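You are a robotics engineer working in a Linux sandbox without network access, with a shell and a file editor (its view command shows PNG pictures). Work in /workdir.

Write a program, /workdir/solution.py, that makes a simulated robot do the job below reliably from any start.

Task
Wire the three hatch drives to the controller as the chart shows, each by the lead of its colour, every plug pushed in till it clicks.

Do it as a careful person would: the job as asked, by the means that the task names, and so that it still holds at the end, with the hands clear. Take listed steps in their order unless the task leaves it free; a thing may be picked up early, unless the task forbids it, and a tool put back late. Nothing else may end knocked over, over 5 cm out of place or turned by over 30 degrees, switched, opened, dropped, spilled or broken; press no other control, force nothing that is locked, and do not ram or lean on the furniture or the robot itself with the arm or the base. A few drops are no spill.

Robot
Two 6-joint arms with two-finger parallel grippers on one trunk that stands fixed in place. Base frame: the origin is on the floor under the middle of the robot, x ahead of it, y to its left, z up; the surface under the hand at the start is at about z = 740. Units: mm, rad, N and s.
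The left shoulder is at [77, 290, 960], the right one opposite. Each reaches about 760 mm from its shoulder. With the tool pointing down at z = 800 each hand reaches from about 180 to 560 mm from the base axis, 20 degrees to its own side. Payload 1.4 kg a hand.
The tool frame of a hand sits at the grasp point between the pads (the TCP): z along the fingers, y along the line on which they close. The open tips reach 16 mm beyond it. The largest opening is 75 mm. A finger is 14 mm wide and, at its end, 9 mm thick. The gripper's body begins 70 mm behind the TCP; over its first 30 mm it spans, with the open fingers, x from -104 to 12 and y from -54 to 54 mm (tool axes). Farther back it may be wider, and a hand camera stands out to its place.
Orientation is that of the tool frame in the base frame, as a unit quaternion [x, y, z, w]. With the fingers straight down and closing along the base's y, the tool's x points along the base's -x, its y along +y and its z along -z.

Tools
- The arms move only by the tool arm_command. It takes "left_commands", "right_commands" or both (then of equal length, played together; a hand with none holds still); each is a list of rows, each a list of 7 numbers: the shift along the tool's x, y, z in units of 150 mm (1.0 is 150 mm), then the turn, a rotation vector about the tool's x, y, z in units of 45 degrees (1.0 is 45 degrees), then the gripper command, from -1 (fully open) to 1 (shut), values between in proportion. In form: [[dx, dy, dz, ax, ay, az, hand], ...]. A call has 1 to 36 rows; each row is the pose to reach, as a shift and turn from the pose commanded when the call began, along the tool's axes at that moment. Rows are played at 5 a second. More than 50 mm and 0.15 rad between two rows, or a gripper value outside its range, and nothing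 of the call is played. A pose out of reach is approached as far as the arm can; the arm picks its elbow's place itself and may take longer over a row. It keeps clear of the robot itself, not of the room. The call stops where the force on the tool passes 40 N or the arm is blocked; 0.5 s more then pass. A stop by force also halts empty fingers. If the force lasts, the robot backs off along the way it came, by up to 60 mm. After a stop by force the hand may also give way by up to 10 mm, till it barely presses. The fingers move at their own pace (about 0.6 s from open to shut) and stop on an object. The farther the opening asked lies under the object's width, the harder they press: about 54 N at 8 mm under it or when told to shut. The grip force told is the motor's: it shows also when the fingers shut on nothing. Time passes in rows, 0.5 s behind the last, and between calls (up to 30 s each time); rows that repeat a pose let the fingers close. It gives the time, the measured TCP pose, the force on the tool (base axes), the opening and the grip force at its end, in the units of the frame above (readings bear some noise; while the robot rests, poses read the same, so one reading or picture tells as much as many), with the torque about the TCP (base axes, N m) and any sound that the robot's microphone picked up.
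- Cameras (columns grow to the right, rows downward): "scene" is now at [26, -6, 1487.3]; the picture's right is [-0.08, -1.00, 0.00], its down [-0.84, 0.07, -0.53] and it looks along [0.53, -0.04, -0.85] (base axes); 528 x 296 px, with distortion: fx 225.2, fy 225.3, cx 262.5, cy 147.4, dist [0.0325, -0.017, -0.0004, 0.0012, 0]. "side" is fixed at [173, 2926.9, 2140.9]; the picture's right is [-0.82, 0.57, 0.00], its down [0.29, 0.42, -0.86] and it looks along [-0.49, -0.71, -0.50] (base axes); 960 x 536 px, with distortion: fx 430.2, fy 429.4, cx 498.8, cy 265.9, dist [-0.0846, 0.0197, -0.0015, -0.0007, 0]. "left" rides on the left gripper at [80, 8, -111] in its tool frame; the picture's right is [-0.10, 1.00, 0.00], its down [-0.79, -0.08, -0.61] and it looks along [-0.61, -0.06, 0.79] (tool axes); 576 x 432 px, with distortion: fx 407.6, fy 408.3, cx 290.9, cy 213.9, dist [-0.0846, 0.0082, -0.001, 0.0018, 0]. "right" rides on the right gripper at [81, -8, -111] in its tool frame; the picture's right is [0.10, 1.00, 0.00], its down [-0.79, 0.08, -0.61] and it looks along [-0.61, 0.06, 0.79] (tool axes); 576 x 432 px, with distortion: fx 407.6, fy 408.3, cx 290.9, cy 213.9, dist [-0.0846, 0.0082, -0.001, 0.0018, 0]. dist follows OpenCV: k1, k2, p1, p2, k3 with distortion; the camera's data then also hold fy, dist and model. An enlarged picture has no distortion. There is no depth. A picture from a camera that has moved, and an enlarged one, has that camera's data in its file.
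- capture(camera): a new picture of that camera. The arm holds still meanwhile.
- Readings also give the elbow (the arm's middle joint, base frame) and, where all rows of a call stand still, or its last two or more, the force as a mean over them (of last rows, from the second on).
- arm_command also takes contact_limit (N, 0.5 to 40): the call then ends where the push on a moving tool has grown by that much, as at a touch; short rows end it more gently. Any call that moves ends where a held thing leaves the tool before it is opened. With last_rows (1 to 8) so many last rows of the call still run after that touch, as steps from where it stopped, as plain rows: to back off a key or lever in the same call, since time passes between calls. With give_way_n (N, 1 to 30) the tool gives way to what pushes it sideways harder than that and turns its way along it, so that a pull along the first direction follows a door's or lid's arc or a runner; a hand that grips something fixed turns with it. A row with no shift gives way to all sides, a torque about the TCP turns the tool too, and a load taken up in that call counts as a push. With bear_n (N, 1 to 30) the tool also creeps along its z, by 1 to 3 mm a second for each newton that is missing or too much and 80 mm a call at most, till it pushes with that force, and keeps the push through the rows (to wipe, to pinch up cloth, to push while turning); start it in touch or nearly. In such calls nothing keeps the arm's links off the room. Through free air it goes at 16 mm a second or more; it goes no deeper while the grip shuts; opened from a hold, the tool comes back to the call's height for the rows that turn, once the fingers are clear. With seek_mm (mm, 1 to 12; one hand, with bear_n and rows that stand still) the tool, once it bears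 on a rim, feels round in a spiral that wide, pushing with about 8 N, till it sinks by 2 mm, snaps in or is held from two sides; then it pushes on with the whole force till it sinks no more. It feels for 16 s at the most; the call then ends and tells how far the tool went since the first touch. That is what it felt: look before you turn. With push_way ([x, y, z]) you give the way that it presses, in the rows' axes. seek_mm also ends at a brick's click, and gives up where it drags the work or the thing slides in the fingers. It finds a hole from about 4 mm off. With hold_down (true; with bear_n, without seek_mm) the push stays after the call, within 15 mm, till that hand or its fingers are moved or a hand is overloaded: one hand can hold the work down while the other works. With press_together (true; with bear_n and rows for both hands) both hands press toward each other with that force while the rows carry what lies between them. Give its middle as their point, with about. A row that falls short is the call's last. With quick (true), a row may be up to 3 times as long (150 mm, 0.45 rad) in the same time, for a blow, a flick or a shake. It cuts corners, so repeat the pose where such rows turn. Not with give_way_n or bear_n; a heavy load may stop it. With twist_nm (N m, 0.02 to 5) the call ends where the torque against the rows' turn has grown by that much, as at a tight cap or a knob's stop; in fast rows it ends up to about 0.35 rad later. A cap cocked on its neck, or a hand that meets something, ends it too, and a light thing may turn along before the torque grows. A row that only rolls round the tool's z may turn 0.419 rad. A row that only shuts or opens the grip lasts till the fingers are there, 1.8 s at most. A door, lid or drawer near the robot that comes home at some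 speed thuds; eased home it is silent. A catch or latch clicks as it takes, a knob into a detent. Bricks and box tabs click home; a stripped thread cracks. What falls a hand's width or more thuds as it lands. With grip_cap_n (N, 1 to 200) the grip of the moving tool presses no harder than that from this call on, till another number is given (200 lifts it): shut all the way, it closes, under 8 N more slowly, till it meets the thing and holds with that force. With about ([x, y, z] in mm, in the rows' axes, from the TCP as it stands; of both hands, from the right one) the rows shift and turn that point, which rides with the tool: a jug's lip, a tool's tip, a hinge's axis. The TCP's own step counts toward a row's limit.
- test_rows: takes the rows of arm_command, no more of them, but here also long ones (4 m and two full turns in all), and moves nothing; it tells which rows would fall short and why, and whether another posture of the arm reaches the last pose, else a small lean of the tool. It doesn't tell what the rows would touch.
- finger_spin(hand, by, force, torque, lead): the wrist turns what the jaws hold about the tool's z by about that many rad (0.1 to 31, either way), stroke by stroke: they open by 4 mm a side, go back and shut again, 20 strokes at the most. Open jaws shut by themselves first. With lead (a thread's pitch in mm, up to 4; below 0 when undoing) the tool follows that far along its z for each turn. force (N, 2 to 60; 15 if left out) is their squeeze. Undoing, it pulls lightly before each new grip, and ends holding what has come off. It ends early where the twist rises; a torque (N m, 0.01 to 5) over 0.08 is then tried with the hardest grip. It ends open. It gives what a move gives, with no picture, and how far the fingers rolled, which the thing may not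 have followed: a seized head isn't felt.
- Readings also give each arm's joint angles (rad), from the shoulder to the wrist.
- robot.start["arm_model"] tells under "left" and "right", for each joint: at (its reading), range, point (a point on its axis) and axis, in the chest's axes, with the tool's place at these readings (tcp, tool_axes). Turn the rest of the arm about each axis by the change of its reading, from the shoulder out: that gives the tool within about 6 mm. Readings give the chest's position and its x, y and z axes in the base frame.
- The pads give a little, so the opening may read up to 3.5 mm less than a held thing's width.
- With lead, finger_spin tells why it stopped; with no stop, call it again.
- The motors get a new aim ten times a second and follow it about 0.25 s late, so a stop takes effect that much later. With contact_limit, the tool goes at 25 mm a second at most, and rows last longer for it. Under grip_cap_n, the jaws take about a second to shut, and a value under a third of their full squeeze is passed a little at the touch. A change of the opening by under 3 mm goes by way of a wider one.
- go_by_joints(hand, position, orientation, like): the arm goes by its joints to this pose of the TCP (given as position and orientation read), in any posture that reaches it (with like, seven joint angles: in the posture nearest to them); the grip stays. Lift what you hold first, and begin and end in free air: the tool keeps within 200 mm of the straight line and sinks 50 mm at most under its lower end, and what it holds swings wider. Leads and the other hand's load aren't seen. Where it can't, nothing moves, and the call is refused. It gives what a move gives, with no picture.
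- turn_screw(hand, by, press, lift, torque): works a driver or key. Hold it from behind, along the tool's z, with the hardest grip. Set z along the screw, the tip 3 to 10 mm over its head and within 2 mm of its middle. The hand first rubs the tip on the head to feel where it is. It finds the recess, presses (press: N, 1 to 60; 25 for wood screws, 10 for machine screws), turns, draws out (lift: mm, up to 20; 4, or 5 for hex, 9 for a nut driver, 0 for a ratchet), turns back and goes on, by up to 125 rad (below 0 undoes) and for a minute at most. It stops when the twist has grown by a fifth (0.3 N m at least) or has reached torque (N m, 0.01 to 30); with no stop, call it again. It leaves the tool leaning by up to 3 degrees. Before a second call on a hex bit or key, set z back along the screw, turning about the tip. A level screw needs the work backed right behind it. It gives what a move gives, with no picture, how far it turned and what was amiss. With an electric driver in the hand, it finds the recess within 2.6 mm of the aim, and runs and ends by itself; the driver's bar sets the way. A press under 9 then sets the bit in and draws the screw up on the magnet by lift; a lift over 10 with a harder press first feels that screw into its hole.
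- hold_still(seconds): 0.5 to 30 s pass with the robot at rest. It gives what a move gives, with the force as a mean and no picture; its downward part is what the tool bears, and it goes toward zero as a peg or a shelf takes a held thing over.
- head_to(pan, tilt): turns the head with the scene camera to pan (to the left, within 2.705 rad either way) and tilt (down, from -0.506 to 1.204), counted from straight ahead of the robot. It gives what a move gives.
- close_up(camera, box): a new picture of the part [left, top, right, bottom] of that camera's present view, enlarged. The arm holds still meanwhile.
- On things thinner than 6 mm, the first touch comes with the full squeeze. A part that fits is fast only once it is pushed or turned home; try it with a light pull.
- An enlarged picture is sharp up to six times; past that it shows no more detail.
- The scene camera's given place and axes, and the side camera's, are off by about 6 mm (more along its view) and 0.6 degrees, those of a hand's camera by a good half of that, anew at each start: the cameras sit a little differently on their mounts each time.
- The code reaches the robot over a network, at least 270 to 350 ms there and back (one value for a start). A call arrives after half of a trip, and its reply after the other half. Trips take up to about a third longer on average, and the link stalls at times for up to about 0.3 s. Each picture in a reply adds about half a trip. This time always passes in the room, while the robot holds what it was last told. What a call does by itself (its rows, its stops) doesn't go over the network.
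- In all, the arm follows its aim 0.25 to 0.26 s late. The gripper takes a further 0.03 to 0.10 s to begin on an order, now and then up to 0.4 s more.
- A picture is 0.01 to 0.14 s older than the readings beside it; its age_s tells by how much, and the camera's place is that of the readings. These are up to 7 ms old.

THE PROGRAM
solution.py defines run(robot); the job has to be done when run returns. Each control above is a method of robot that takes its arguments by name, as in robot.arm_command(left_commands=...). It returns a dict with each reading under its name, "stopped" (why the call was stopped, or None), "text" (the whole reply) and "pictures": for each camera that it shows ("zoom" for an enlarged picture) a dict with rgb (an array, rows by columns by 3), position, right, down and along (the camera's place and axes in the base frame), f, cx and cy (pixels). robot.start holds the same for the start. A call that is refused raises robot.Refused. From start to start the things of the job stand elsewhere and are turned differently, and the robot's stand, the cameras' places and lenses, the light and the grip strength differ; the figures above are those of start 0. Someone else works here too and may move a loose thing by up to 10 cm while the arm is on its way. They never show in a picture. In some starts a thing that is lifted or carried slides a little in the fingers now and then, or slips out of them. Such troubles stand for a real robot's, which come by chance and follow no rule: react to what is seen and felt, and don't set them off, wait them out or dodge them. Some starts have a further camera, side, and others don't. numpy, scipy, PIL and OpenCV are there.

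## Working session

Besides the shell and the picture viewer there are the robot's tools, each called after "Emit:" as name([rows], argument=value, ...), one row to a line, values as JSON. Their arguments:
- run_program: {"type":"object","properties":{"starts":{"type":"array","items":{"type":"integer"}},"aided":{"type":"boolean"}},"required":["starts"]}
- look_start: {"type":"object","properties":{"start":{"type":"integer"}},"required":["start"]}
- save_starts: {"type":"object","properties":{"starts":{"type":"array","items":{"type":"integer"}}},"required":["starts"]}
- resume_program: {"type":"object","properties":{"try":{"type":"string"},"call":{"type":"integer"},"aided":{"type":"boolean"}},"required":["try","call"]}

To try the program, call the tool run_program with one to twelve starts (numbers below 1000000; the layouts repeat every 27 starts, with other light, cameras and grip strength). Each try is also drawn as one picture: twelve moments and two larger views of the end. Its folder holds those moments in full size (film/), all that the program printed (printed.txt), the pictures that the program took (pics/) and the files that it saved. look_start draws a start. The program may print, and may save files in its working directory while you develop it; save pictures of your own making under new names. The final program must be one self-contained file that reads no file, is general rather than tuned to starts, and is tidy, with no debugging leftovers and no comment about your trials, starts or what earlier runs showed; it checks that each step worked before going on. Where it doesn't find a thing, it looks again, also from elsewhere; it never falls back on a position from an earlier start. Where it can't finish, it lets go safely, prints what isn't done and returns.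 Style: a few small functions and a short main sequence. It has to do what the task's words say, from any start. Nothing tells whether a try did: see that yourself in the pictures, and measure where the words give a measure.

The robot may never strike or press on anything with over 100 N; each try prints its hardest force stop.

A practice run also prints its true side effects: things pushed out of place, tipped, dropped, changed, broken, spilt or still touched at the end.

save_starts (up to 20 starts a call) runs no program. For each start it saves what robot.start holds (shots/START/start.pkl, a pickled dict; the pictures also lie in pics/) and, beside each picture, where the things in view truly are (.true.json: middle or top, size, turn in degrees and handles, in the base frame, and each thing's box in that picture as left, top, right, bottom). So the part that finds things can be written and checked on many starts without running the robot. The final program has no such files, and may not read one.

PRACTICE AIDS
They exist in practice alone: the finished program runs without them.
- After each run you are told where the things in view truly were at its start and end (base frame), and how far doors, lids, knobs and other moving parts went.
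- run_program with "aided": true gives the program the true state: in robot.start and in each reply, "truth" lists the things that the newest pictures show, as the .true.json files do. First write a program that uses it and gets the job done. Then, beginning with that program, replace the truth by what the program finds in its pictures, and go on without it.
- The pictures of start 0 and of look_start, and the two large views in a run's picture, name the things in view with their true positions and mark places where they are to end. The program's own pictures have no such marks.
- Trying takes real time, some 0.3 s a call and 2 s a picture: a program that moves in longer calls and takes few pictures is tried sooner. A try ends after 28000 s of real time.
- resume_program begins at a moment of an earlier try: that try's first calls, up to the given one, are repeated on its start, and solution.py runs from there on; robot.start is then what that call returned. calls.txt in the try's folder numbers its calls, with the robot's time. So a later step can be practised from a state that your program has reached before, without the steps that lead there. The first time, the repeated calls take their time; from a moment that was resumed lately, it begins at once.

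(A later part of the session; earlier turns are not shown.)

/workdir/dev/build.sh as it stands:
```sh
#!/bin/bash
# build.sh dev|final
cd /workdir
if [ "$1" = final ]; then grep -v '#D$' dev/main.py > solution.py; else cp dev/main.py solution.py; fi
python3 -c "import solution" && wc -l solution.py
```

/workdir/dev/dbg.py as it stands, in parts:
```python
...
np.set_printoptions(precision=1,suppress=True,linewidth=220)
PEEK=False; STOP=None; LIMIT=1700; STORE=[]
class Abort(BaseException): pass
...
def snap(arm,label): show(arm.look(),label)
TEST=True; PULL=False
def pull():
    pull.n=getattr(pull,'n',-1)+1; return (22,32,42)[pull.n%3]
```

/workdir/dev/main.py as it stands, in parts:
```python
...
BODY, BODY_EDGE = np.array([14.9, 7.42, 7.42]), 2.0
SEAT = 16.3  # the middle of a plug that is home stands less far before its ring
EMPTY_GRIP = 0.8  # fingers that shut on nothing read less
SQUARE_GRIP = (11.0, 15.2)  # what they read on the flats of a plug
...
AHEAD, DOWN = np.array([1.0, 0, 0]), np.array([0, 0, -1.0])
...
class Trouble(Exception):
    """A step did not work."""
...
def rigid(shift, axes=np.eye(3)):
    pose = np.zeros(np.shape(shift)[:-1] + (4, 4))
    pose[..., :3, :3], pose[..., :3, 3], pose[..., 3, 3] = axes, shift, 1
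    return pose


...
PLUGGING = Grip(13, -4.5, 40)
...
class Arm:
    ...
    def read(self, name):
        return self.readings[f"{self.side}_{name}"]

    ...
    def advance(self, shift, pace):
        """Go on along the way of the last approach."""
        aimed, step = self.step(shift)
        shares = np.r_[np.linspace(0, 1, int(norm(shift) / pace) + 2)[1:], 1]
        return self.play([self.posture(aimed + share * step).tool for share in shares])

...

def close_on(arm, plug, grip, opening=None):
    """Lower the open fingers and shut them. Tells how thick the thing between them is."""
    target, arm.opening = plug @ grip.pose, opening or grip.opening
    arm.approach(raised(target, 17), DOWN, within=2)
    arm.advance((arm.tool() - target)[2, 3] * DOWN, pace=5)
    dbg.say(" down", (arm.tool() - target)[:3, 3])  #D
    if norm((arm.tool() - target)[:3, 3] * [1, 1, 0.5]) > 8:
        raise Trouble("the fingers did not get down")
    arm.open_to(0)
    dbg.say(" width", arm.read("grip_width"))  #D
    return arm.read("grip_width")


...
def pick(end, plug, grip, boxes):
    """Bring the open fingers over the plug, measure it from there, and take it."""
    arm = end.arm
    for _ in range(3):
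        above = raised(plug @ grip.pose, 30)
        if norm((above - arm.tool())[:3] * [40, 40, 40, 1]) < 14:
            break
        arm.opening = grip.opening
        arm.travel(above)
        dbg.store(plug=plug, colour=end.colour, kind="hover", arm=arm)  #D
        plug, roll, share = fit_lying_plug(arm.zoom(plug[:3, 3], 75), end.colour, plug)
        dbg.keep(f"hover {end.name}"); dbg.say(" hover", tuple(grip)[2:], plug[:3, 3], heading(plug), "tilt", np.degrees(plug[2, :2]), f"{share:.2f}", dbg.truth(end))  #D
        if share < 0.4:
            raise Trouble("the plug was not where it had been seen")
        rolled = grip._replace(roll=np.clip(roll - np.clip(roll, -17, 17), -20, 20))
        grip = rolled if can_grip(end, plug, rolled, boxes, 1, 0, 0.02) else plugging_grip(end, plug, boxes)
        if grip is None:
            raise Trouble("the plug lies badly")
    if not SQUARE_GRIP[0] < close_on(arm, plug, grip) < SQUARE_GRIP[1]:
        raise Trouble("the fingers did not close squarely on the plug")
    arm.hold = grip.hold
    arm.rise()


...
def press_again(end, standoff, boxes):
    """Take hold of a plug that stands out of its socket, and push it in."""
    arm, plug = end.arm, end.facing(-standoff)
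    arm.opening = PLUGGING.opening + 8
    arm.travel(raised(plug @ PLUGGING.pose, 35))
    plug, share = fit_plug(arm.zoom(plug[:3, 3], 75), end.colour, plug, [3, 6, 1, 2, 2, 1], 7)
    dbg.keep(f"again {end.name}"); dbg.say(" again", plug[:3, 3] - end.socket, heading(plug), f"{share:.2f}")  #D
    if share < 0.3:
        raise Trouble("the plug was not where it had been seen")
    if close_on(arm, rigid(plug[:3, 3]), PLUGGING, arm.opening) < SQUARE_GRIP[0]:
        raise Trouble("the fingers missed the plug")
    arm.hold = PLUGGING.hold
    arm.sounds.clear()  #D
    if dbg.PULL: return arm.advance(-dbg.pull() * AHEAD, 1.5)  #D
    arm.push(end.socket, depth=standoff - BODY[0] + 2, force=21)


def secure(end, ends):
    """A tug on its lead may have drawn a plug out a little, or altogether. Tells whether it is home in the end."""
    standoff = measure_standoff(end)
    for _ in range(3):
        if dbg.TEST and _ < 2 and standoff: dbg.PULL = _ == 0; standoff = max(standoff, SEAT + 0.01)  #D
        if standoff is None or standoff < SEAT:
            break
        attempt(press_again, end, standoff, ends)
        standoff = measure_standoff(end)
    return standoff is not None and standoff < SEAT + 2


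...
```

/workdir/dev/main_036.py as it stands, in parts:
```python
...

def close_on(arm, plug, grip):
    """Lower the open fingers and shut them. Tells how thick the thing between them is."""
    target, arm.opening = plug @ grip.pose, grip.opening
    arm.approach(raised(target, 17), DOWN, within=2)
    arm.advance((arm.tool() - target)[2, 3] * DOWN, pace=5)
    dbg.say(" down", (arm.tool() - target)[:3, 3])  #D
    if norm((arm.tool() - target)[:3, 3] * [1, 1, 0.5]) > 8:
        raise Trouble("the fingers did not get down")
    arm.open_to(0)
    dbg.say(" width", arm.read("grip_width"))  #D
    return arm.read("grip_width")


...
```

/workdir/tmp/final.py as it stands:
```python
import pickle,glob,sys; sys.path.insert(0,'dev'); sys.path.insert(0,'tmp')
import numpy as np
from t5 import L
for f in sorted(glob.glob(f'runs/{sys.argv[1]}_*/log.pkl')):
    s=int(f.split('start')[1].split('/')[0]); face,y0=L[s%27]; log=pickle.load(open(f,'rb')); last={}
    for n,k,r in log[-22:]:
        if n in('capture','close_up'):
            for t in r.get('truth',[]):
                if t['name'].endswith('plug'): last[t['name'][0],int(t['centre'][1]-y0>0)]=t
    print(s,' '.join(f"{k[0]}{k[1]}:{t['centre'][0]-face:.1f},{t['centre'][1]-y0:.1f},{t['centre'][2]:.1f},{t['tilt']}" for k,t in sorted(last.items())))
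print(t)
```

```bash
cd /workdir; for d in runs/037_*; do echo $d; grep -A2000 "check" $d/trace.txt | grep -E "check|again |pressed|TROUBLE|heard|width|down|found" | cut -c1-150 | head -110; done
```

```text
runs/037_start45
218 check controller C [-17.5   0.2   1. ] 0.91 ring 0.66 standoff 15.08 T[ 534 -330  782] 90
218 yellow controller C try press_again t 541.0
221  again [-18.3  -2.4   0. ] -1.2 0.94
225  down [-0.1 -0.2  0.2]
226  width 13.6
231 check controller C [-19.1  -0.6  -0.1] 0.91 ring 0.66 standoff 17.07 T[ 533 -330  781] 93
231 yellow controller C try press_again t 567.3
234  again [-18.8  -0.7  -1.3] -0.8 0.91
236  down [-0.5  0.2  0.4]
237  width 13.8
238  pressed [-18.6  -0.8  -0.3] [] [1.3, 0.1, -3.7]
242 check controller C [-18.3  -0.5   0.4] 0.91 ring 0.66 standoff 16.51 T[ 533 -330  781] 93
242 yellow controller C try press_again t 588.0
245  again [-19.5  -0.9  -0.6] -0.4 0.91
249  down [ 0.1 -0.   0. ]
250  width 13.8
251  pressed [-18.6  -0.9   0.1] [] [0.4, -0.3, -4.6]
255 check controller C [-18.2  -0.5   0.6] 0.91 ring 0.67 standoff 15.58 T[ 534 -330  782] 91
257 check controller B [-17.    2.8  -0.3] 0.91 ring 0.64 standoff 15.48 T[ 533 -264  782] 90
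257 red controller B try press_again t 615.1
260  again [-17.6   1.   -0.8] -4.0 0.92
264  down [-2.2  0.1 -3. ]
265  width 13.8
266    ! heard: pop
270 check controller B [-16.3   0.    0. ] 0.00 ring 1.00 standoff 14.28 T[ 485 -269  748] 90
272 check controller A [-16.5   1.    0. ] 0.91 ring 0.62 standoff 15.15 T[ 533 -200  782] 89
272 blue controller A try press_again t 644.8
275  again [-17.1   1.9  -0. ] 0.2 0.91
277  down [-2.1 -0.8 -0.6]
278  width 13.8
279    ! heard: pop
283 check controller A [-16.3   0.    0. ] 0.00 ring 1.00 standoff 15.41 T[ 510 -212  750] 90
286 check drive 3 [-16.7  -1.9  -0.2] 0.91 ring 0.58 standoff 15.45 T[533  -9 782] 90
286 blue drive 3 try press_again t 682.4
289  again [-17.1  -2.   -0.2] -0.1 0.92
293  down [ 3.2 -1.   2.5]
294  width 13.6
299 check drive 3 [-15.8  -0.1  -0.6] 0.80 ring 0.32 standoff 17.19 T[533 -10 781] 94
299 blue drive 3 try press_again t 710.9
302  again [-15.9  -0.5  -1.4] 2.4 0.91
307  down [-1.   0.6 -2.2]
308  width 13.9
309  pressed [-10.2   5.7  -0.7] [] [-29.4, 7.5, 2.6]
314 check drive 3 [-15.7  -0.1  -1.3] 0.91 ring 0.61 standoff 16.68 T[533 -10 781] 93
314 blue drive 3 try press_again t 740.6
317  again [-17.1  -0.6  -1.1] 0.2 0.91
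319  down [ 0.4  0.  -1.2]
320  width 13.7
321  pressed [-10.    5.    0.7] [] [-24.4, 3.8, 2.7]
326 check drive 3 [-15.6   0.3  -0.9] 0.91 ring 0.59 standoff 16.44 T[533 -10 781] 93
328 check drive 2 [-15.9  -0.2   0.5] 0.92 ring 0.63 standoff 15.54 T[534 135 782] 90
328 yellow drive 2 try press_again t 769.2
331  again [-17.   -0.6   0. ] 0.6 0.91
333  down [-0.7  0.5  1.1]
334  width 13.6
335    ! heard: pop
339 check drive 2 [-16.3   0.    0. ] 0.00 ring 1.00 standoff 15.12 T[517 163 747] 90
341 check drive 1 [-16.9  -2.    1.3] 0.91 ring 0.67 standoff 15.27 T[534 279 782] 90
341 red drive 1 try press_again t 797.4
344  again [-16.4  -2.1  -0. ] 3.5 0.92
346  down [-0.8 -0.1 -0.5]
347  width 13.8
348    ! heard: pop
352 check drive 1 [-16.3   0.    0. ] 0.00 ring 1.00 standoff 14.98 T[490 293 748] 90
355  found [ 471.6 -258.2  747.1] -31.9  T[ 474 -259  748] 89
357  found [ 510.8 -211.5  747.6] -13.9  T[ 510 -212  750] 90
367  down [-1.4  1.7  1.4]
368  width 13.8
380    ! heard: snap | stopped in row 8 (right hand): the arm was blocked; the commanded pose is now the measured one
380  pressed [-15.9  -0.8   0.6] ['heard: snap'] [0.8, 1.7, -3.4]
381  pressed [-15.9  -0.7   0.9] ['heard: snap'] [0.1, 0.6, -4.3]
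385  found [ 463.7 -258.   746.9] -23.1  T[ 466 -257  747] 90
391  down [-0.3 -1.2  0.3]
392  width 13.5
402    ! heard: snap | stopped in row 8 (right hand): the arm was blocked; the commanded pose is now the measured one
402  pressed [-14.4   0.3   0.1] ['heard: snap'] [0.8, 0.9, -3.6]
403  pressed [-14.5   0.3   0.3] ['heard: snap'] [0.8, 0.6, -4.6]
408  found [481.1 268.4 747.1] 33.7  T[485 271 747] 90
410  found [515.  162.1 747.2] 44.7  T[519 163 747] 90
416  down [1.6 1.3 3. ]
417  width 2.4
420  put down [474.4 192.3 747.5] 55.0
427  found [479.2 185.7 747.2] 44.8  T[483 186 747] 90
432  down [0.1 1.2 0.7]
433  width 13.7
443    ! heard: snap
443  pressed [-8.9  2.8  2. ] ['heard: snap'] [-19.0, 1.8, 3.1]
445  pressed [-13.1   0.6  -0.1] ['heard: snap'] [0.0, -0.5, -2.4]
449  found [479.8 265.7 747.1] 36.0  T[484 266 747] 90
455  down [-0.6  1.9 -1.1]
456  width 13.5
468    ! heard: snap | stopped in row 8 (left hand): the arm was blocked; the commanded pose is now the measured one
468  pressed [-13.3  -0.6   0.3] ['heard: snap'] [0.0, -1.1, -2.5]
469  pressed [-13.3  -0.6   0.5] ['heard: snap'] [0.9, -0.2, -3.9]
474 check controller C [-18.    0.3   0.8] 0.91 ring 0.64 standoff 15.58 T[ 534 -330  782] 91
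474 yellow controller C try press_again t 1106.9
477  again [-17.3  -1.4  -0.7] -1.2 0.92
482  down [ 0.3 -0.5 -2.9]
483  width 13.6
488 check controller C [-19.1  -0.5  -0.3] 0.91 ring 0.67 standoff 17.70 T[ 533 -330  780] 94
488 yellow controller C try press_again t 1134.9
491  again [-20.5  -2.   -0.9] -0.6 0.91
493  down [-0.3 -0.   0.4]
494  width 13.4
495  pressed [-20.3  -1.2   0.6] [] [0.7, -0.4, -3.0]
499 check controller C [-18.1  -0.5   0.5] 0.91 ring 0.66 standoff 16.14 T[ 533 -330  781] 92
501 check controller B [-16.7   3.   -0.6] 0.91 ring 0.64 standoff 15.41 T[ 533 -264  782] 90
501 red controller B try press_again t 1158.4
504  again [-17.6   0.8  -0.6] -4.0 0.92
507  down [ 0.9  0.2 -1.4]
runs/037_start47
241 check controller C [-17.8  -3.   -2.4] 0.91 ring 0.64 standoff 15.31 T[ 534 -379  782] 90
241 yellow controller C try press_again t 583.2
244  again [-17.4  -2.   -0.5] -2.2 0.92
248  down [ 0.1  1.2 -1. ]
249  width 13.6
254 check controller C [-19.   -0.8  -2.7] 0.91 ring 0.64 standoff 17.21 T[ 533 -380  780] 94
254 yellow controller C try press_again t 609.1
257  again [-20.   -0.9  -0.5] -0.5 0.91
259  down [ 0.9  1.2 -0.4]
260  width 13.9
261  pressed [-18.6  -2.3  -0.1] [] [1.2, 0.2, -3.6]
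265 check controller C [-18.4  -1.2  -2.7] 0.91 ring 0.64 standoff 16.65 T[ 533 -380  781] 94
265 yellow controller C try press_again t 630.1
268  again [-19.3  -2.4  -0.8] -0.4 0.92
271  down [ 0.2  1.2 -0.4]
272  width 13.7
273  pressed [-18.5  -1.9  -0.5] [] [1.1, -1.1, -3.8]
277 check controller C [-18.4  -1.   -2.5] 0.91 ring 0.64 standoff 16.36 T[ 533 -380  781] 93
279 check controller B [-18.5   1.1  -1.9] 0.92 ring 0.64 standoff 16.40 T[ 533 -313  782] 91
279 red controller B try press_again t 655.5
282  again [-17.9  -0.4  -0.9] -5.5 0.92
286  down [-2.2 -0.4 -2.5]
287  width 13.9
288    ! heard: pop
292 check controller B [-16.3   0.    0. ] 0.00 ring 1.00 standoff 11.40 T[533 229 782] 90
294 check controller A [-18.    1.7  -1.8] 0.92 ring 0.62 standoff 15.21 T[ 533 -250  782] 89
294 blue controller A try press_again t 685.5
297  again [-17.4   1.5   0.1] -0.3 0.92
299  down [-1.3 -0.8 -0.6]
300  width 13.7
301    ! heard: pop
305 check controller A [-16.3   0.    0. ] 0.00 ring 1.00 standoff 11.30 T[ 486 -260  748] 87
308 check drive 3 [-13.4  -2.3   2.4] 0.91 ring 0.54 standoff 15.70 T[534 -60 782] 90
308 blue drive 3 try press_again t 722.9
311  again [-17.6   0.6   0.6] -0.2 0.91
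316  down [1.1 1.2 1.8]
317  width 13.5
322 check drive 3 [-12.1  -0.9   2. ] 0.90 ring 0.58 standoff 17.01 T[533 -61 781] 93
322 blue drive 3 try press_again t 752.7
325  again [-17.4   1.   -0.2] 2.3 0.91
327  down [-1.7 -0.5  2.3]
328  width 13.4
329  pressed [-11.4  11.4   5.5] [] [-22.9, 2.8, 1.5]
334 check drive 3 [-11.1  -0.6   2.2] 0.91 ring 0.56 standoff 15.96 T[534 -60 782] 91
336 check drive 2 [-13.   -1.8   1.3] 0.91 ring 0.63 standoff 15.34 T[533  85 782] 89
336 yellow drive 2 try press_again t 782.0
339  again [-17.2  -1.5   0.5] 0.3 0.91
342  down [-2.3 -0.4 -1.8]
343  width 13.8
344    ! heard: pop
348 check drive 2 [-24.3   5.6  -0.1] 0.01 ring 1.00 standoff 26.86 T[515  93 747] 90
350 check drive 1 [-14.6  -2.1   2.2] 0.91 ring 0.63 standoff 15.64 T[533 229 782] 90
350 red drive 1 try press_again t 812.5
353  again [-17.   -1.6   0.7] 3.7 0.81
355  down [-2.1  1.  -0.2]
356  width 13.7
357    ! heard: pop
361 check drive 1 [-16.3   0.    0. ] 0.00 ring 1.00 standoff 18.50 T[490 244 748] 90
364  found [ 488.2 -309.6  746.8] -43.5  T[ 489 -311  747] 90
370  down [-1.1  0.4  1.8]
371  width 13.9
374  put down [ 458.8 -296.5  747.5] -55.0
381  found [ 458.3 -298.8  746.9] -53.0  T[ 460 -298  748] 90
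383  found [ 486.9 -271.2  747. ] -11.1  T[ 488 -272  749] 86
388  down [-1.2  0.3  0.7]
389  width 13.5
396 TROUBLE the plug needs a new grip
397  put down [ 468.6 -256.2  747.5] -55.0
405  found [ 462.2 -254.2  746.8] -18.8  T[ 463 -254  748] 89
410  down [-1.9  0.8 -0. ]
411  width 13.6
418 TROUBLE the plug needs a new grip
419  put down [ 478.5 -269.2  747.5] -55.0
427  found [ 477.6 -268.3  746.8] -30.0  T[ 478 -267  748] 87
432  down [-2.2  0.7 -1.2]
433  width 13.6
444    ! heard: snap | stopped in row 8 (right hand): the arm was blocked; the commanded pose is now the measured one
444  pressed [-17.7   1.8   0.8] ['heard: snap'] [0.0, 0.4, -2.1]
445  pressed [-17.7   1.8   1. ] ['heard: snap'] [1.0, 0.2, -5.0]
449  found [ 459.4 -301.1  746.9] -52.7  T[ 461 -301  748] 90
456  down [ 0.5 -0.2  0.5]
457  width 13.9
472  pressed [-11.7   0.5   2.8] [] [-22.2, -1.3, 2.1]
474  pressed [-16.5  -0.    0.5] [] [0.2, -0.2, -4.2]
484    ! heard: snap
484  pressed [-10.3   1.1   1.6] ['heard: snap'] [-22.4, -0.5, 1.4]
486  pressed [-14.7   0.5  -1. ] ['heard: snap'] [-3.0, 0.0, -1.2]
491  found [479.9 211.  747.1] 38.1  T[484 216 747] 90
497  down [0.3 0.8 1.7]
498  width 1.9
501  put down [450.  213.6 747.5] 55.0
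508  found [451.2 215.9 747.2] 48.6  T[455 219 747] 90
510  found [514.9  82.1 747.3] 35.5  T[516  91 747] 90
515  down [0.7 1.5 2.6]
516  width 2.3
519  put down [450.2 137.1 747.5] 55.0
526  found [460.4 131.4 747.1] 48.5  T[464 136 748] 89
531  down [ 0.6  0.7 -2.7]
532  width 13.7
542    ! heard: snap
542  pressed [-9.9  5.1  3.9] ['heard: snap'] [-19.5, 2.7, 1.6]
544  pressed [-14.5   1.3   0.6] ['heard: snap'] [0.2, -1.3, -1.0]
548  found [449.5 214.3 747.2] 44.2  T[453 217 747] 90
555  down [-0.8  1.3 -0.3]
556  width 13.7
567    ! heard: snap | stopped in row 8 (left hand): the arm was blocked; the commanded pose is now the measured one
567  pressed [-15.    0.    0.7] ['heard: snap'] [0.6, -0.4, -4.0]
568  pressed [-15.1  -0.1   0.9] ['heard: snap'] [2.0, -1.6, -5.3]
573 check controller C [-18.3  -3.2  -2.4] 0.91 ring 0.63 standoff 16.19 T[ 533 -380  781] 92
573 yellow controller C try press_again t 1322.1
```

```bash
cd /workdir && grep -c "heard: pop" runs/0[23]*/trace.txt | grep -v ":0"; echo; grep -h "heard" runs/0[23]*/trace.txt | grep -v pressed | sed 's/.*heard/heard/; s/|.*//' | sort | uniq -c; for r in 029 030 031 032 033 034; do echo $r; python3 tmp/final.py $r 2>/dev/null | grep -E ":-(18|19|2[0-9])\.0,"; done
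```

```text
runs/026_start9/trace.txt:1
runs/028_start18/trace.txt:1
runs/030_start63/trace.txt:1
runs/032_start63/trace.txt:3
runs/037_start45/trace.txt:8
runs/037_start47/trace.txt:8

     22 heard: pop
    251 heard: snap
    298 heard: snap 
      1 heard: thud
029
28 b0:-16.0,-100.0,782.0,90 b1:-16.0,90.0,782.0,90 r0:-16.0,-164.0,782.0,90 r1:-16.0,379.0,782.0,90 y0:-16.0,-230.0,782.0,90 y1:-18.0,235.0,782.0,91
33 b0:-18.0,-100.0,782.0,91 b1:-17.0,90.0,783.0,87 r0:-16.0,-164.0,782.0,90 r1:-17.0,380.0,782.0,90 y0:-16.0,-230.0,782.0,90 y1:-17.0,235.0,781.0,91
030
28 b0:-60.0,-295.0,747.0,90 b1:-94.0,309.0,747.0,90 r0:-123.0,-314.0,747.0,90 r1:-28.0,283.0,747.0,90 y0:-209.0,-203.0,747.0,90 y1:-137.0,401.0,747.0,90
63 b0:-16.0,-101.0,782.0,90 b1:-16.0,90.0,782.0,91 r0:-18.0,-163.0,782.0,91 r1:-17.0,379.0,782.0,90 y0:-17.0,-230.0,783.0,88 y1:-16.0,235.0,782.0,90
031
25 b0:-26.0,-177.0,747.0,90 b1:-106.0,424.0,747.0,90 r0:-130.0,-261.0,747.0,90 r1:-168.0,337.0,747.0,90 y0:-172.0,-320.0,747.0,90 y1:-52.0,275.0,747.0,90
28 b0:-60.0,-295.0,747.0,90 b1:-94.0,309.0,747.0,90 r0:-123.0,-314.0,747.0,90 r1:-28.0,283.0,747.0,90 y0:-209.0,-203.0,747.0,90 y1:-137.0,401.0,747.0,90
41 b0:-23.0,-194.0,747.0,90 r0:-194.0,-325.0,747.0,90 r1:-81.0,256.0,747.0,90 y0:-138.0,-242.0,747.0,90 y1:-137.0,357.0,747.0,90
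53 b0:-29.0,-359.0,747.0,90 b1:-94.0,245.0,747.0,90 r0:-122.0,-299.0,747.0,90 r1:-163.0,307.0,747.0,90 y0:-213.0,-340.0,747.0,90 y1:-210.0,268.0,747.0,90
032
63 b0:-73.0,-117.0,750.0,90 b1:-16.0,90.0,782.0,91 r0:-18.0,-162.0,781.0,92 r1:-49.0,378.0,777.0,91 y1:-112.0,22.0,748.0,90
033
034
38 b0:-19.0,-101.0,782.0,90 b1:-17.0,91.0,782.0,90 r0:-16.0,-164.0,782.0,90 r1:-17.0,379.0,782.0,90 y0:-16.0,-229.0,782.0,90 y1:-17.0,234.0,782.0,90
```

```bash
cd /workdir && grep -h TROUBLE runs/037_*/trace.txt | cut -d' ' -f2- | sort | uniq -c; python3 - <<'EOF'
s=open('dev/main.py').read()
s=s.replace('''    if dbg.PULL: return arm.advance(-dbg.pull() * AHEAD, 1.5)  #D
''','').replace('''        if dbg.TEST and _ < 2 and standoff: dbg.PULL = _ == 0; standoff = max(standoff, SEAT + 0.01)  #D
''','')
s=s.replace('''def close_on(arm, plug, grip, opening=None):
    """Lower the open fingers and shut them. Tells how thick the thing between them is."""
    target, arm.opening = plug @ grip.pose, opening or grip.opening
''','''def close_on(arm, plug, grip):
    """Lower the open fingers and shut them. Tells how thick the thing between them is."""
    target = plug @ grip.pose
''')
s=s.replace("close_on(arm, rigid(plug[:3, 3]), PLUGGING, arm.opening)","close_on(arm, rigid(plug[:3, 3]), PLUGGING)")
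s=s.replace('''            raise Trouble("the plug lies badly")
    if not SQUARE_GRIP[0] < close_on''','''            raise Trouble("the plug lies badly")
    arm.opening = grip.opening
    if not SQUARE_GRIP[0] < close_on''')
s=s.replace("SEAT = 16.3  #","SEAT = 16.4  #")
open('dev/main.py','w').write(s)
d=open('dev/dbg.py').read()
d=d[:d.index('TEST=True')]
d=d.replace('LIMIT=1700','LIMIT=2500')
open('dev/dbg.py','w').write(d)
EOF
cp dev/main.py dev/main_038.py; bash dev/build.sh final; grep -n "dbg" solution.py; python3 -m pyflakes solution.py 2>/dev/null; grep -n "close_on" solution.py
```

```text
      3 TROUBLE the plug needs a new grip
1046 solution.py
771:def close_on(arm, plug, grip):
800:            if close_on(arm, centre_on(arm.look(), end.colour, plug, grip.back), grip) < EMPTY_GRIP:
825:    if not SQUARE_GRIP[0] < close_on(arm, plug, grip) < SQUARE_GRIP[1]:
1000:    if close_on(arm, rigid(plug[:3, 3]), PLUGGING) < SQUARE_GRIP[0]:
```

Emit:
run_program(starts=[108,110,112,114,116,117,119,122,124,128,130,132])

```text
start 108: the program ran to its end; ended at 594 s after 237 calls; force stops 0; side effects: none; picture: runs/038_start108/film.png
truly, at the start (base frame, mm): red lead middle [342.0, -54.0, 743.0]; red plug middle [362.0, 249.0, 747.0], turned 169.0 degrees; red plug middle [316.0, -357.0, 747.0], turned -157.0 degrees; yellow lead middle [458.0, 101.0, 744.0]; yellow plug middle [377.0, 387.0, 747.0], turned 36.0 degrees; yellow plug middle [517.0, -192.0, 748.0], turned -86.0 degrees; blue lead middle [473.0, 86.0, 744.0]; blue plug middle [435.0, 381.0, 747.0], turned -47.0 degrees; blue plug middle [469.0, -198.0, 747.0], turned -85.0 degrees
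truly, at the end (base frame, mm): red lead middle [475.0, 108.0, 775.0]; red plug middle [533.0, 380.0, 782.0], turned -80.0 degrees; red plug middle [534.0, -163.0, 782.0], turned -110.0 degrees; yellow lead middle [449.0, 9.0, 755.0]; yellow plug middle [534.0, 235.0, 782.0], turned 126.0 degrees; blue lead middle [467.0, 74.0, 759.0]; blue plug middle [534.0, -100.0, 782.0], turned 90.0 degrees
yellow plug for controller C: the fingers did not get down
All six plugs clicked home.

start 110: the program ran to its end; ended at 613 s after 243 calls; force stops 0; side effects: none; picture: runs/038_start110/film.png
truly, at the start (base frame, mm): red lead middle [369.0, -100.0, 745.0]; red plug middle [371.0, 196.0, 747.0], turned -111.0 degrees; red plug middle [325.0, -381.0, 748.0], turned -119.0 degrees; yellow lead middle [352.0, -44.0, 744.0]; yellow plug middle [280.0, 242.0, 747.0], turned -35.0 degrees; yellow plug middle [370.0, -339.0, 747.0], turned 68.0 degrees; blue lead middle [433.0, -41.0, 743.0]; blue plug middle [431.0, 263.0, 747.0], turned -62.0 degrees; blue plug middle [430.0, -344.0, 747.0], turned -124.0 degrees; wiring chart middle [753.0, -299.0, 873.0], turned -103.0 degrees
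truly, at the end (base frame, mm): red lead middle [429.0, 56.0, 776.0]; red plug middle [483.0, 329.0, 782.0], turned -89.0 degrees; red plug middle [483.0, -214.0, 782.0], turned -105.0 degrees; yellow lead middle [410.0, -40.0, 768.0]; yellow plug middle [484.0, -280.0, 782.0], turned -131.0 degrees; blue lead middle [415.0, -49.0, 759.0]; blue plug middle [484.0, 41.0, 782.0], turned 91.0 degrees; blue plug middle [483.0, -151.0, 782.0], turned 48.0 degrees
All six plugs clicked home.

start 112: the program ran to its end; ended at 698 s after 277 calls; force stops 1, the hardest at 40 N; side effects: none; picture: runs/038_start112/film.png
truly, at the start (base frame, mm): red lead middle [283.0, -90.0, 743.0]; red plug middle [336.0, 209.0, 747.0], turned 162.0 degrees; red plug middle [225.0, -388.0, 747.0], turned -163.0 degrees; yellow lead middle [354.0, -112.0, 743.0]; yellow plug middle [412.0, 185.0, 747.0], turned -164.0 degrees; yellow plug middle [292.0, -406.0, 747.0], turned -122.0 degrees; blue lead middle [383.0, 21.0, 744.0]; blue plug middle [381.0, 316.0, 747.0], turned -76.0 degrees; blue plug middle [360.0, -257.0, 747.0], turned -60.0 degrees; wiring chart middle [709.0, -329.0, 873.0], turned -89.0 degrees
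truly, at the end (base frame, mm): red lead middle [382.0, 57.0, 777.0]; red plug middle [433.0, 329.0, 783.0], turned -129.0 degrees; red plug middle [434.0, -214.0, 782.0], turned -120.0 degrees; yellow lead middle [338.0, -47.0, 754.0]; yellow plug middle [434.0, 185.0, 782.0], turned -154.0 degrees; yellow plug middle [433.0, -280.0, 783.0], turned -11.0 degrees; blue lead middle [278.0, -46.0, 756.0]; blue plug middle [434.0, 40.0, 782.0], turned 89.0 degrees; blue plug middle [434.0, -150.0, 782.0], turned 37.0 degrees; wiring chart middle [709.0, -329.0, 873.0], turned -89.0 degrees
red plug for controller B: the fingers missed the lead
All six plugs clicked home.

start 114: the program ran to its end; ended at 602 s after 241 calls; force stops 0; side effects: none; picture: runs/038_start114/film.png
truly, at the start (base frame, mm): red lead middle [317.0, 53.0, 743.0]; red plug middle [259.0, 345.0, 748.0], turned -63.0 degrees; red plug middle [330.0, -249.0, 747.0], turned 102.0 degrees; yellow lead middle [296.0, 156.0, 743.0]; yellow plug middle [285.0, -147.0, 747.0], turned -133.0 degrees; blue lead middle [370.0, 23.0, 743.0]; blue plug middle [348.0, 326.0, 747.0], turned -58.0 degrees; blue plug middle [386.0, -280.0, 747.0], turned -120.0 degrees; wiring chart middle [718.0, -224.0, 873.0], turned -102.0 degrees
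truly, at the end (base frame, mm): red lead middle [382.0, 108.0, 777.0]; red plug middle [433.0, 379.0, 782.0], turned -108.0 degrees; red plug middle [434.0, -164.0, 782.0], turned -144.0 degrees; yellow lead middle [337.0, 6.0, 754.0]; yellow plug middle [434.0, -229.0, 782.0], turned -19.0 degrees; blue lead middle [278.0, -11.0, 756.0]; blue plug middle [433.0, 90.0, 782.0], turned 117.0 degrees; blue plug middle [434.0, -100.0, 782.0], turned 82.0 degrees
All six plugs clicked home.

start 116: the program ran to its end; ended at 686 s after 273 calls; force stops 1, the hardest at 40 N; side effects: none; picture: runs/038_start116/film.png
truly, at the start (base frame, mm): red lead middle [404.0, 166.0, 744.0]; red plug middle [375.0, 460.0, 747.0], turned -78.0 degrees; red plug middle [409.0, -134.0, 747.0], turned -177.0 degrees; yellow lead middle [383.0, 34.0, 744.0]; yellow plug middle [392.0, 333.0, 747.0], turned -169.0 degrees; yellow plug middle [386.0, -261.0, 747.0], turned -76.0 degrees; blue lead middle [501.0, 145.0, 743.0]; blue plug middle [495.0, 449.0, 747.0], turned -61.0 degrees; blue plug middle [501.0, -159.0, 747.0], turned -123.0 degrees
truly, at the end (base frame, mm): red lead middle [483.0, 158.0, 777.0]; red plug middle [533.0, 429.0, 782.0], turned -87.0 degrees; red plug middle [533.0, -114.0, 782.0], turned -119.0 degrees; yellow lead middle [438.0, 53.0, 754.0]; yellow plug middle [534.0, 285.0, 782.0], turned -155.0 degrees; yellow plug middle [534.0, -180.0, 782.0], turned -28.0 degrees; blue lead middle [378.0, 52.0, 756.0]; blue plug middle [533.0, -50.0, 782.0], turned 26.0 degrees
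yellow plug for drive 2: the plug needs a new grip
All six plugs clicked home.

start 117: the program ran to its end; ended at 630 s after 247 calls; force stops 0; side effects: none; picture: runs/038_start117/film.png
truly, at the start (base frame, mm): red lead middle [388.0, -6.0, 743.0]; red plug middle [421.0, 295.0, 748.0], turned -103.0 degrees; red plug middle [371.0, -309.0, 747.0], turned 93.0 degrees; yellow lead middle [423.0, 84.0, 743.0]; yellow plug middle [383.0, 386.0, 747.0], turned -142.0 degrees; yellow plug middle [466.0, -216.0, 747.0], turned -168.0 degrees; blue lead middle [452.0, 20.0, 743.0]; blue plug middle [443.0, 324.0, 747.0], turned 178.0 degrees; blue plug middle [456.0, -283.0, 747.0], turned -92.0 degrees
truly, at the end (base frame, mm): red lead middle [436.0, 107.0, 771.0]; red plug middle [483.0, 379.0, 782.0], turned -87.0 degrees; red plug middle [484.0, -164.0, 782.0], turned 161.0 degrees; yellow lead middle [389.0, 5.0, 754.0]; yellow plug middle [484.0, 235.0, 782.0], turned 168.0 degrees; yellow plug middle [484.0, -230.0, 782.0], turned -88.0 degrees; blue lead middle [328.0, -3.0, 756.0]; blue plug middle [484.0, 90.0, 782.0], turned 61.0 degrees; blue plug middle [484.0, -100.0, 782.0], turned 96.0 degrees
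blue plug for drive 3: the plug needs a new grip
All six plugs clicked home.

start 119: the program ran to its end; ended at 839 s after 338 calls; force stops 0; side effects: none; picture: runs/038_start119/film.png
truly, at the start (base frame, mm): red lead middle [386.0, 37.0, 743.0]; red plug middle [387.0, -263.0, 747.0], turned -151.0 degrees; yellow lead middle [246.0, -164.0, 743.0]; yellow plug middle [272.0, 138.0, 747.0], turned -51.0 degrees; blue lead middle [414.0, -81.0, 744.0]; blue plug middle [410.0, 217.0, 747.0], turned -89.0 degrees; blue plug middle [377.0, -364.0, 747.0], turned -55.0 degrees
truly, at the end (base frame, mm): red lead middle [381.0, 5.0, 762.0]; red plug middle [433.0, 279.0, 782.0], turned -85.0 degrees; red plug middle [434.0, -264.0, 782.0], turned -101.0 degrees; yellow lead middle [339.0, -99.0, 754.0]; yellow plug middle [434.0, -330.0, 782.0], turned -84.0 degrees; blue lead middle [364.0, -91.0, 762.0]; blue plug middle [433.0, -9.0, 782.0], turned 140.0 degrees; blue plug middle [434.0, -201.0, 782.0], turned 6.0 degrees; wiring chart middle [695.0, -375.0, 873.0], turned -97.0 degrees
red plug for controller B: the plug needs a new grip
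red plug for controller B: the plug needs a new grip
red plug for controller B: the plug needs a new grip
All six plugs clicked home.

start 122: the program ran to its end; ended at 682 s after 277 calls; force stops 0; side effects: none; picture: runs/038_start122/film.png
truly, at the start (base frame, mm): red lead middle [349.0, -32.0, 744.0]; red plug middle [419.0, 256.0, 747.0], turned 26.0 degrees; red plug middle [306.0, -325.0, 747.0], turned -119.0 degrees; yellow lead middle [360.0, 60.0, 743.0]; yellow plug middle [363.0, 357.0, 747.0], turned 24.0 degrees; yellow plug middle [362.0, -242.0, 747.0], turned 102.0 degrees; blue lead middle [465.0, 110.0, 743.0]; blue plug middle [447.0, 413.0, 747.0], turned -59.0 degrees; blue plug middle [477.0, -194.0, 747.0], turned -121.0 degrees
truly, at the end (base frame, mm): red lead middle [435.0, 108.0, 770.0]; red plug middle [483.0, 379.0, 782.0], turned -19.0 degrees; red plug middle [484.0, -164.0, 782.0], turned -100.0 degrees; yellow lead middle [389.0, 3.0, 754.0]; yellow plug middle [484.0, 235.0, 782.0], turned -79.0 degrees; blue lead middle [332.0, -1.0, 769.0]; blue plug middle [484.0, -100.0, 782.0], turned -89.0 degrees
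All six plugs clicked home.

start 124: the program ran to its end; ended at 616 s after 252 calls; force stops 0; side effects: none; picture: runs/038_start124/film.png
truly, at the start (base frame, mm): red lead middle [430.0, -83.0, 744.0]; red plug middle [380.0, 215.0, 747.0], turned -59.0 degrees; red plug middle [469.0, -382.0, 747.0], turned -102.0 degrees; yellow lead middle [364.0, -52.0, 744.0]; yellow plug middle [310.0, 243.0, 747.0], turned -53.0 degrees; yellow plug middle [404.0, -351.0, 747.0], turned 178.0 degrees; blue lead middle [391.0, 18.0, 743.0]; blue plug middle [438.0, 315.0, 747.0], turned -109.0 degrees; blue plug middle [323.0, -278.0, 747.0], turned -140.0 degrees
truly, at the end (base frame, mm): red lead middle [433.0, 58.0, 773.0]; red plug middle [484.0, 329.0, 782.0], turned -85.0 degrees; red plug middle [484.0, -214.0, 782.0], turned -126.0 degrees; yellow lead middle [388.0, -49.0, 756.0]; yellow plug middle [484.0, 185.0, 782.0], turned 145.0 degrees; yellow plug middle [484.0, -280.0, 782.0], turned -136.0 degrees; blue lead middle [404.0, -13.0, 755.0]; blue plug middle [484.0, 40.0, 782.0], turned -171.0 degrees; blue plug middle [484.0, -150.0, 782.0], turned 162.0 degrees
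All six plugs clicked home.

start 128: the program ran to its end; ended at 510 s after 207 calls; force stops 0; side effects: none; picture: runs/038_start128/film.png
truly, at the start (base frame, mm): red lead middle [366.0, -160.0, 744.0]; red plug middle [392.0, 129.0, 747.0], turned -11.0 degrees; red plug middle [440.0, -447.0, 747.0], turned 180.0 degrees; yellow lead middle [396.0, -162.0, 743.0]; yellow plug middle [437.0, 137.0, 747.0], turned -131.0 degrees; yellow plug middle [359.0, -462.0, 747.0], turned -87.0 degrees; blue lead middle [476.0, -59.0, 743.0]; blue plug middle [468.0, 244.0, 747.0], turned -60.0 degrees; blue plug middle [479.0, -363.0, 747.0], turned -122.0 degrees
truly, at the end (base frame, mm): red lead middle [483.0, -43.0, 777.0]; red plug middle [533.0, 229.0, 782.0], turned -100.0 degrees; red plug middle [534.0, -314.0, 782.0], turned -100.0 degrees; yellow lead middle [438.0, -146.0, 754.0]; yellow plug middle [533.0, 85.0, 782.0], turned 120.0 degrees; blue lead middle [378.0, -155.0, 757.0]; blue plug middle [533.0, -59.0, 783.0], turned -145.0 degrees; blue plug middle [534.0, -250.0, 782.0], turned -58.0 degrees
All six plugs clicked home.

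start 130: the program ran to its end; ended at 755 s after 297 calls; force stops 0; side effects: none; picture: runs/038_start130/film.png
truly, at the start (base frame, mm): red lead middle [463.0, -174.0, 744.0]; red plug middle [417.0, 123.0, 747.0], turned 41.0 degrees; red plug middle [497.0, -473.0, 747.0], turned -147.0 degrees; yellow lead middle [372.0, -177.0, 743.0]; yellow plug middle [365.0, 126.0, 747.0], turned -44.0 degrees; yellow plug middle [385.0, -481.0, 747.0], turned 131.0 degrees; blue lead middle [477.0, -82.0, 743.0]; blue plug middle [466.0, 219.0, 747.0], turned -94.0 degrees; blue plug middle [466.0, -377.0, 748.0], turned -104.0 degrees
truly, at the end (base frame, mm): red lead middle [487.0, -43.0, 772.0]; red plug middle [534.0, 229.0, 782.0], turned -86.0 degrees; red plug middle [534.0, -314.0, 782.0], turned -100.0 degrees; yellow lead middle [431.0, -149.0, 765.0]; yellow plug middle [534.0, 85.0, 782.0], turned -155.0 degrees; yellow plug middle [534.0, -380.0, 782.0], turned -25.0 degrees; blue lead middle [395.0, -118.0, 760.0]; blue plug middle [534.0, -60.0, 782.0], turned 79.0 degrees; blue plug middle [533.0, -251.0, 782.0], turned -89.0 degrees
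yellow plug for controller C: the plug needs a new grip
All six plugs clicked home.

start 132: the program ran to its end; ended at 635 s after 259 calls; force stops 0; side effects: none; picture: runs/038_start132/film.png
truly, at the start (base frame, mm): red lead middle [348.0, -26.0, 743.0]; red plug middle [412.0, 271.0, 747.0], turned 96.0 degrees; red plug middle [278.0, -322.0, 747.0], turned 111.0 degrees; yellow lead middle [281.0, 73.0, 743.0]; yellow plug middle [336.0, 372.0, 747.0], turned -56.0 degrees; yellow plug middle [232.0, -227.0, 747.0], turned 119.0 degrees; blue lead middle [347.0, -11.0, 744.0]; blue plug middle [359.0, 291.0, 747.0], turned -123.0 degrees; blue plug middle [333.0, -313.0, 747.0], turned -1.0 degrees; wiring chart middle [697.0, -275.0, 873.0], turned -88.0 degrees
truly, at the end (base frame, mm): red lead middle [376.0, 57.0, 770.0]; red plug middle [433.0, 329.0, 782.0], turned -87.0 degrees; red plug middle [434.0, -214.0, 782.0], turned -116.0 degrees; yellow lead middle [334.0, -48.0, 760.0]; yellow plug middle [434.0, 185.0, 782.0], turned -154.0 degrees; yellow plug middle [434.0, -280.0, 782.0], turned -171.0 degrees; blue lead middle [360.0, -21.0, 759.0]; blue plug middle [434.0, 40.0, 782.0], turned -134.0 degrees; blue plug middle [434.0, -150.0, 782.0], turned 107.0 degrees; wiring chart middle [697.0, -275.0, 873.0], turned -88.0 degrees
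All six plugs clicked home.
```

```bash
cd /workdir; ls runs/038_start108; ls runs/038_start108/pics | tail -8; cat > tmp/endz.py <<'EOF'
import sys,glob,cv2,numpy as np,re
run=sys.argv[1]; rows=[]
for d in sorted(glob.glob(f'runs/{run}_start*'),key=lambda d:int(d.split('start')[1])):
    z=sorted(glob.glob(d+'/pics/*zoom*.png')+glob.glob(d+'/pics/*zoom*.jpg'))
    ims=[cv2.imread(z[0])]+[cv2.imread(f) for f in z[-6:]]
    ims=[cv2.resize(i,(256,192),interpolation=cv2.INTER_AREA) for i in ims]
    ims[0]=np.ascontiguousarray(ims[0][::-1,::-1]); cv2.putText(ims[0],d.split('start')[1],(3,20),0,.7,(0,255,255),2)
    rows.append(np.hstack(ims))
for k in range(0,len(rows),6): cv2.imwrite(f'tmp/end{k//6}.png',np.vstack(rows[k:k+6]))
EOF
python3 tmp/endz.py 038
```

```text
calls.txt
film
film.png
pics
printed.txt
solution.py
272_zoom.json
272_zoom.png
275_zoom.json
275_zoom.png
277_zoom.json
277_zoom.png
279_zoom.json
279_zoom.png
```

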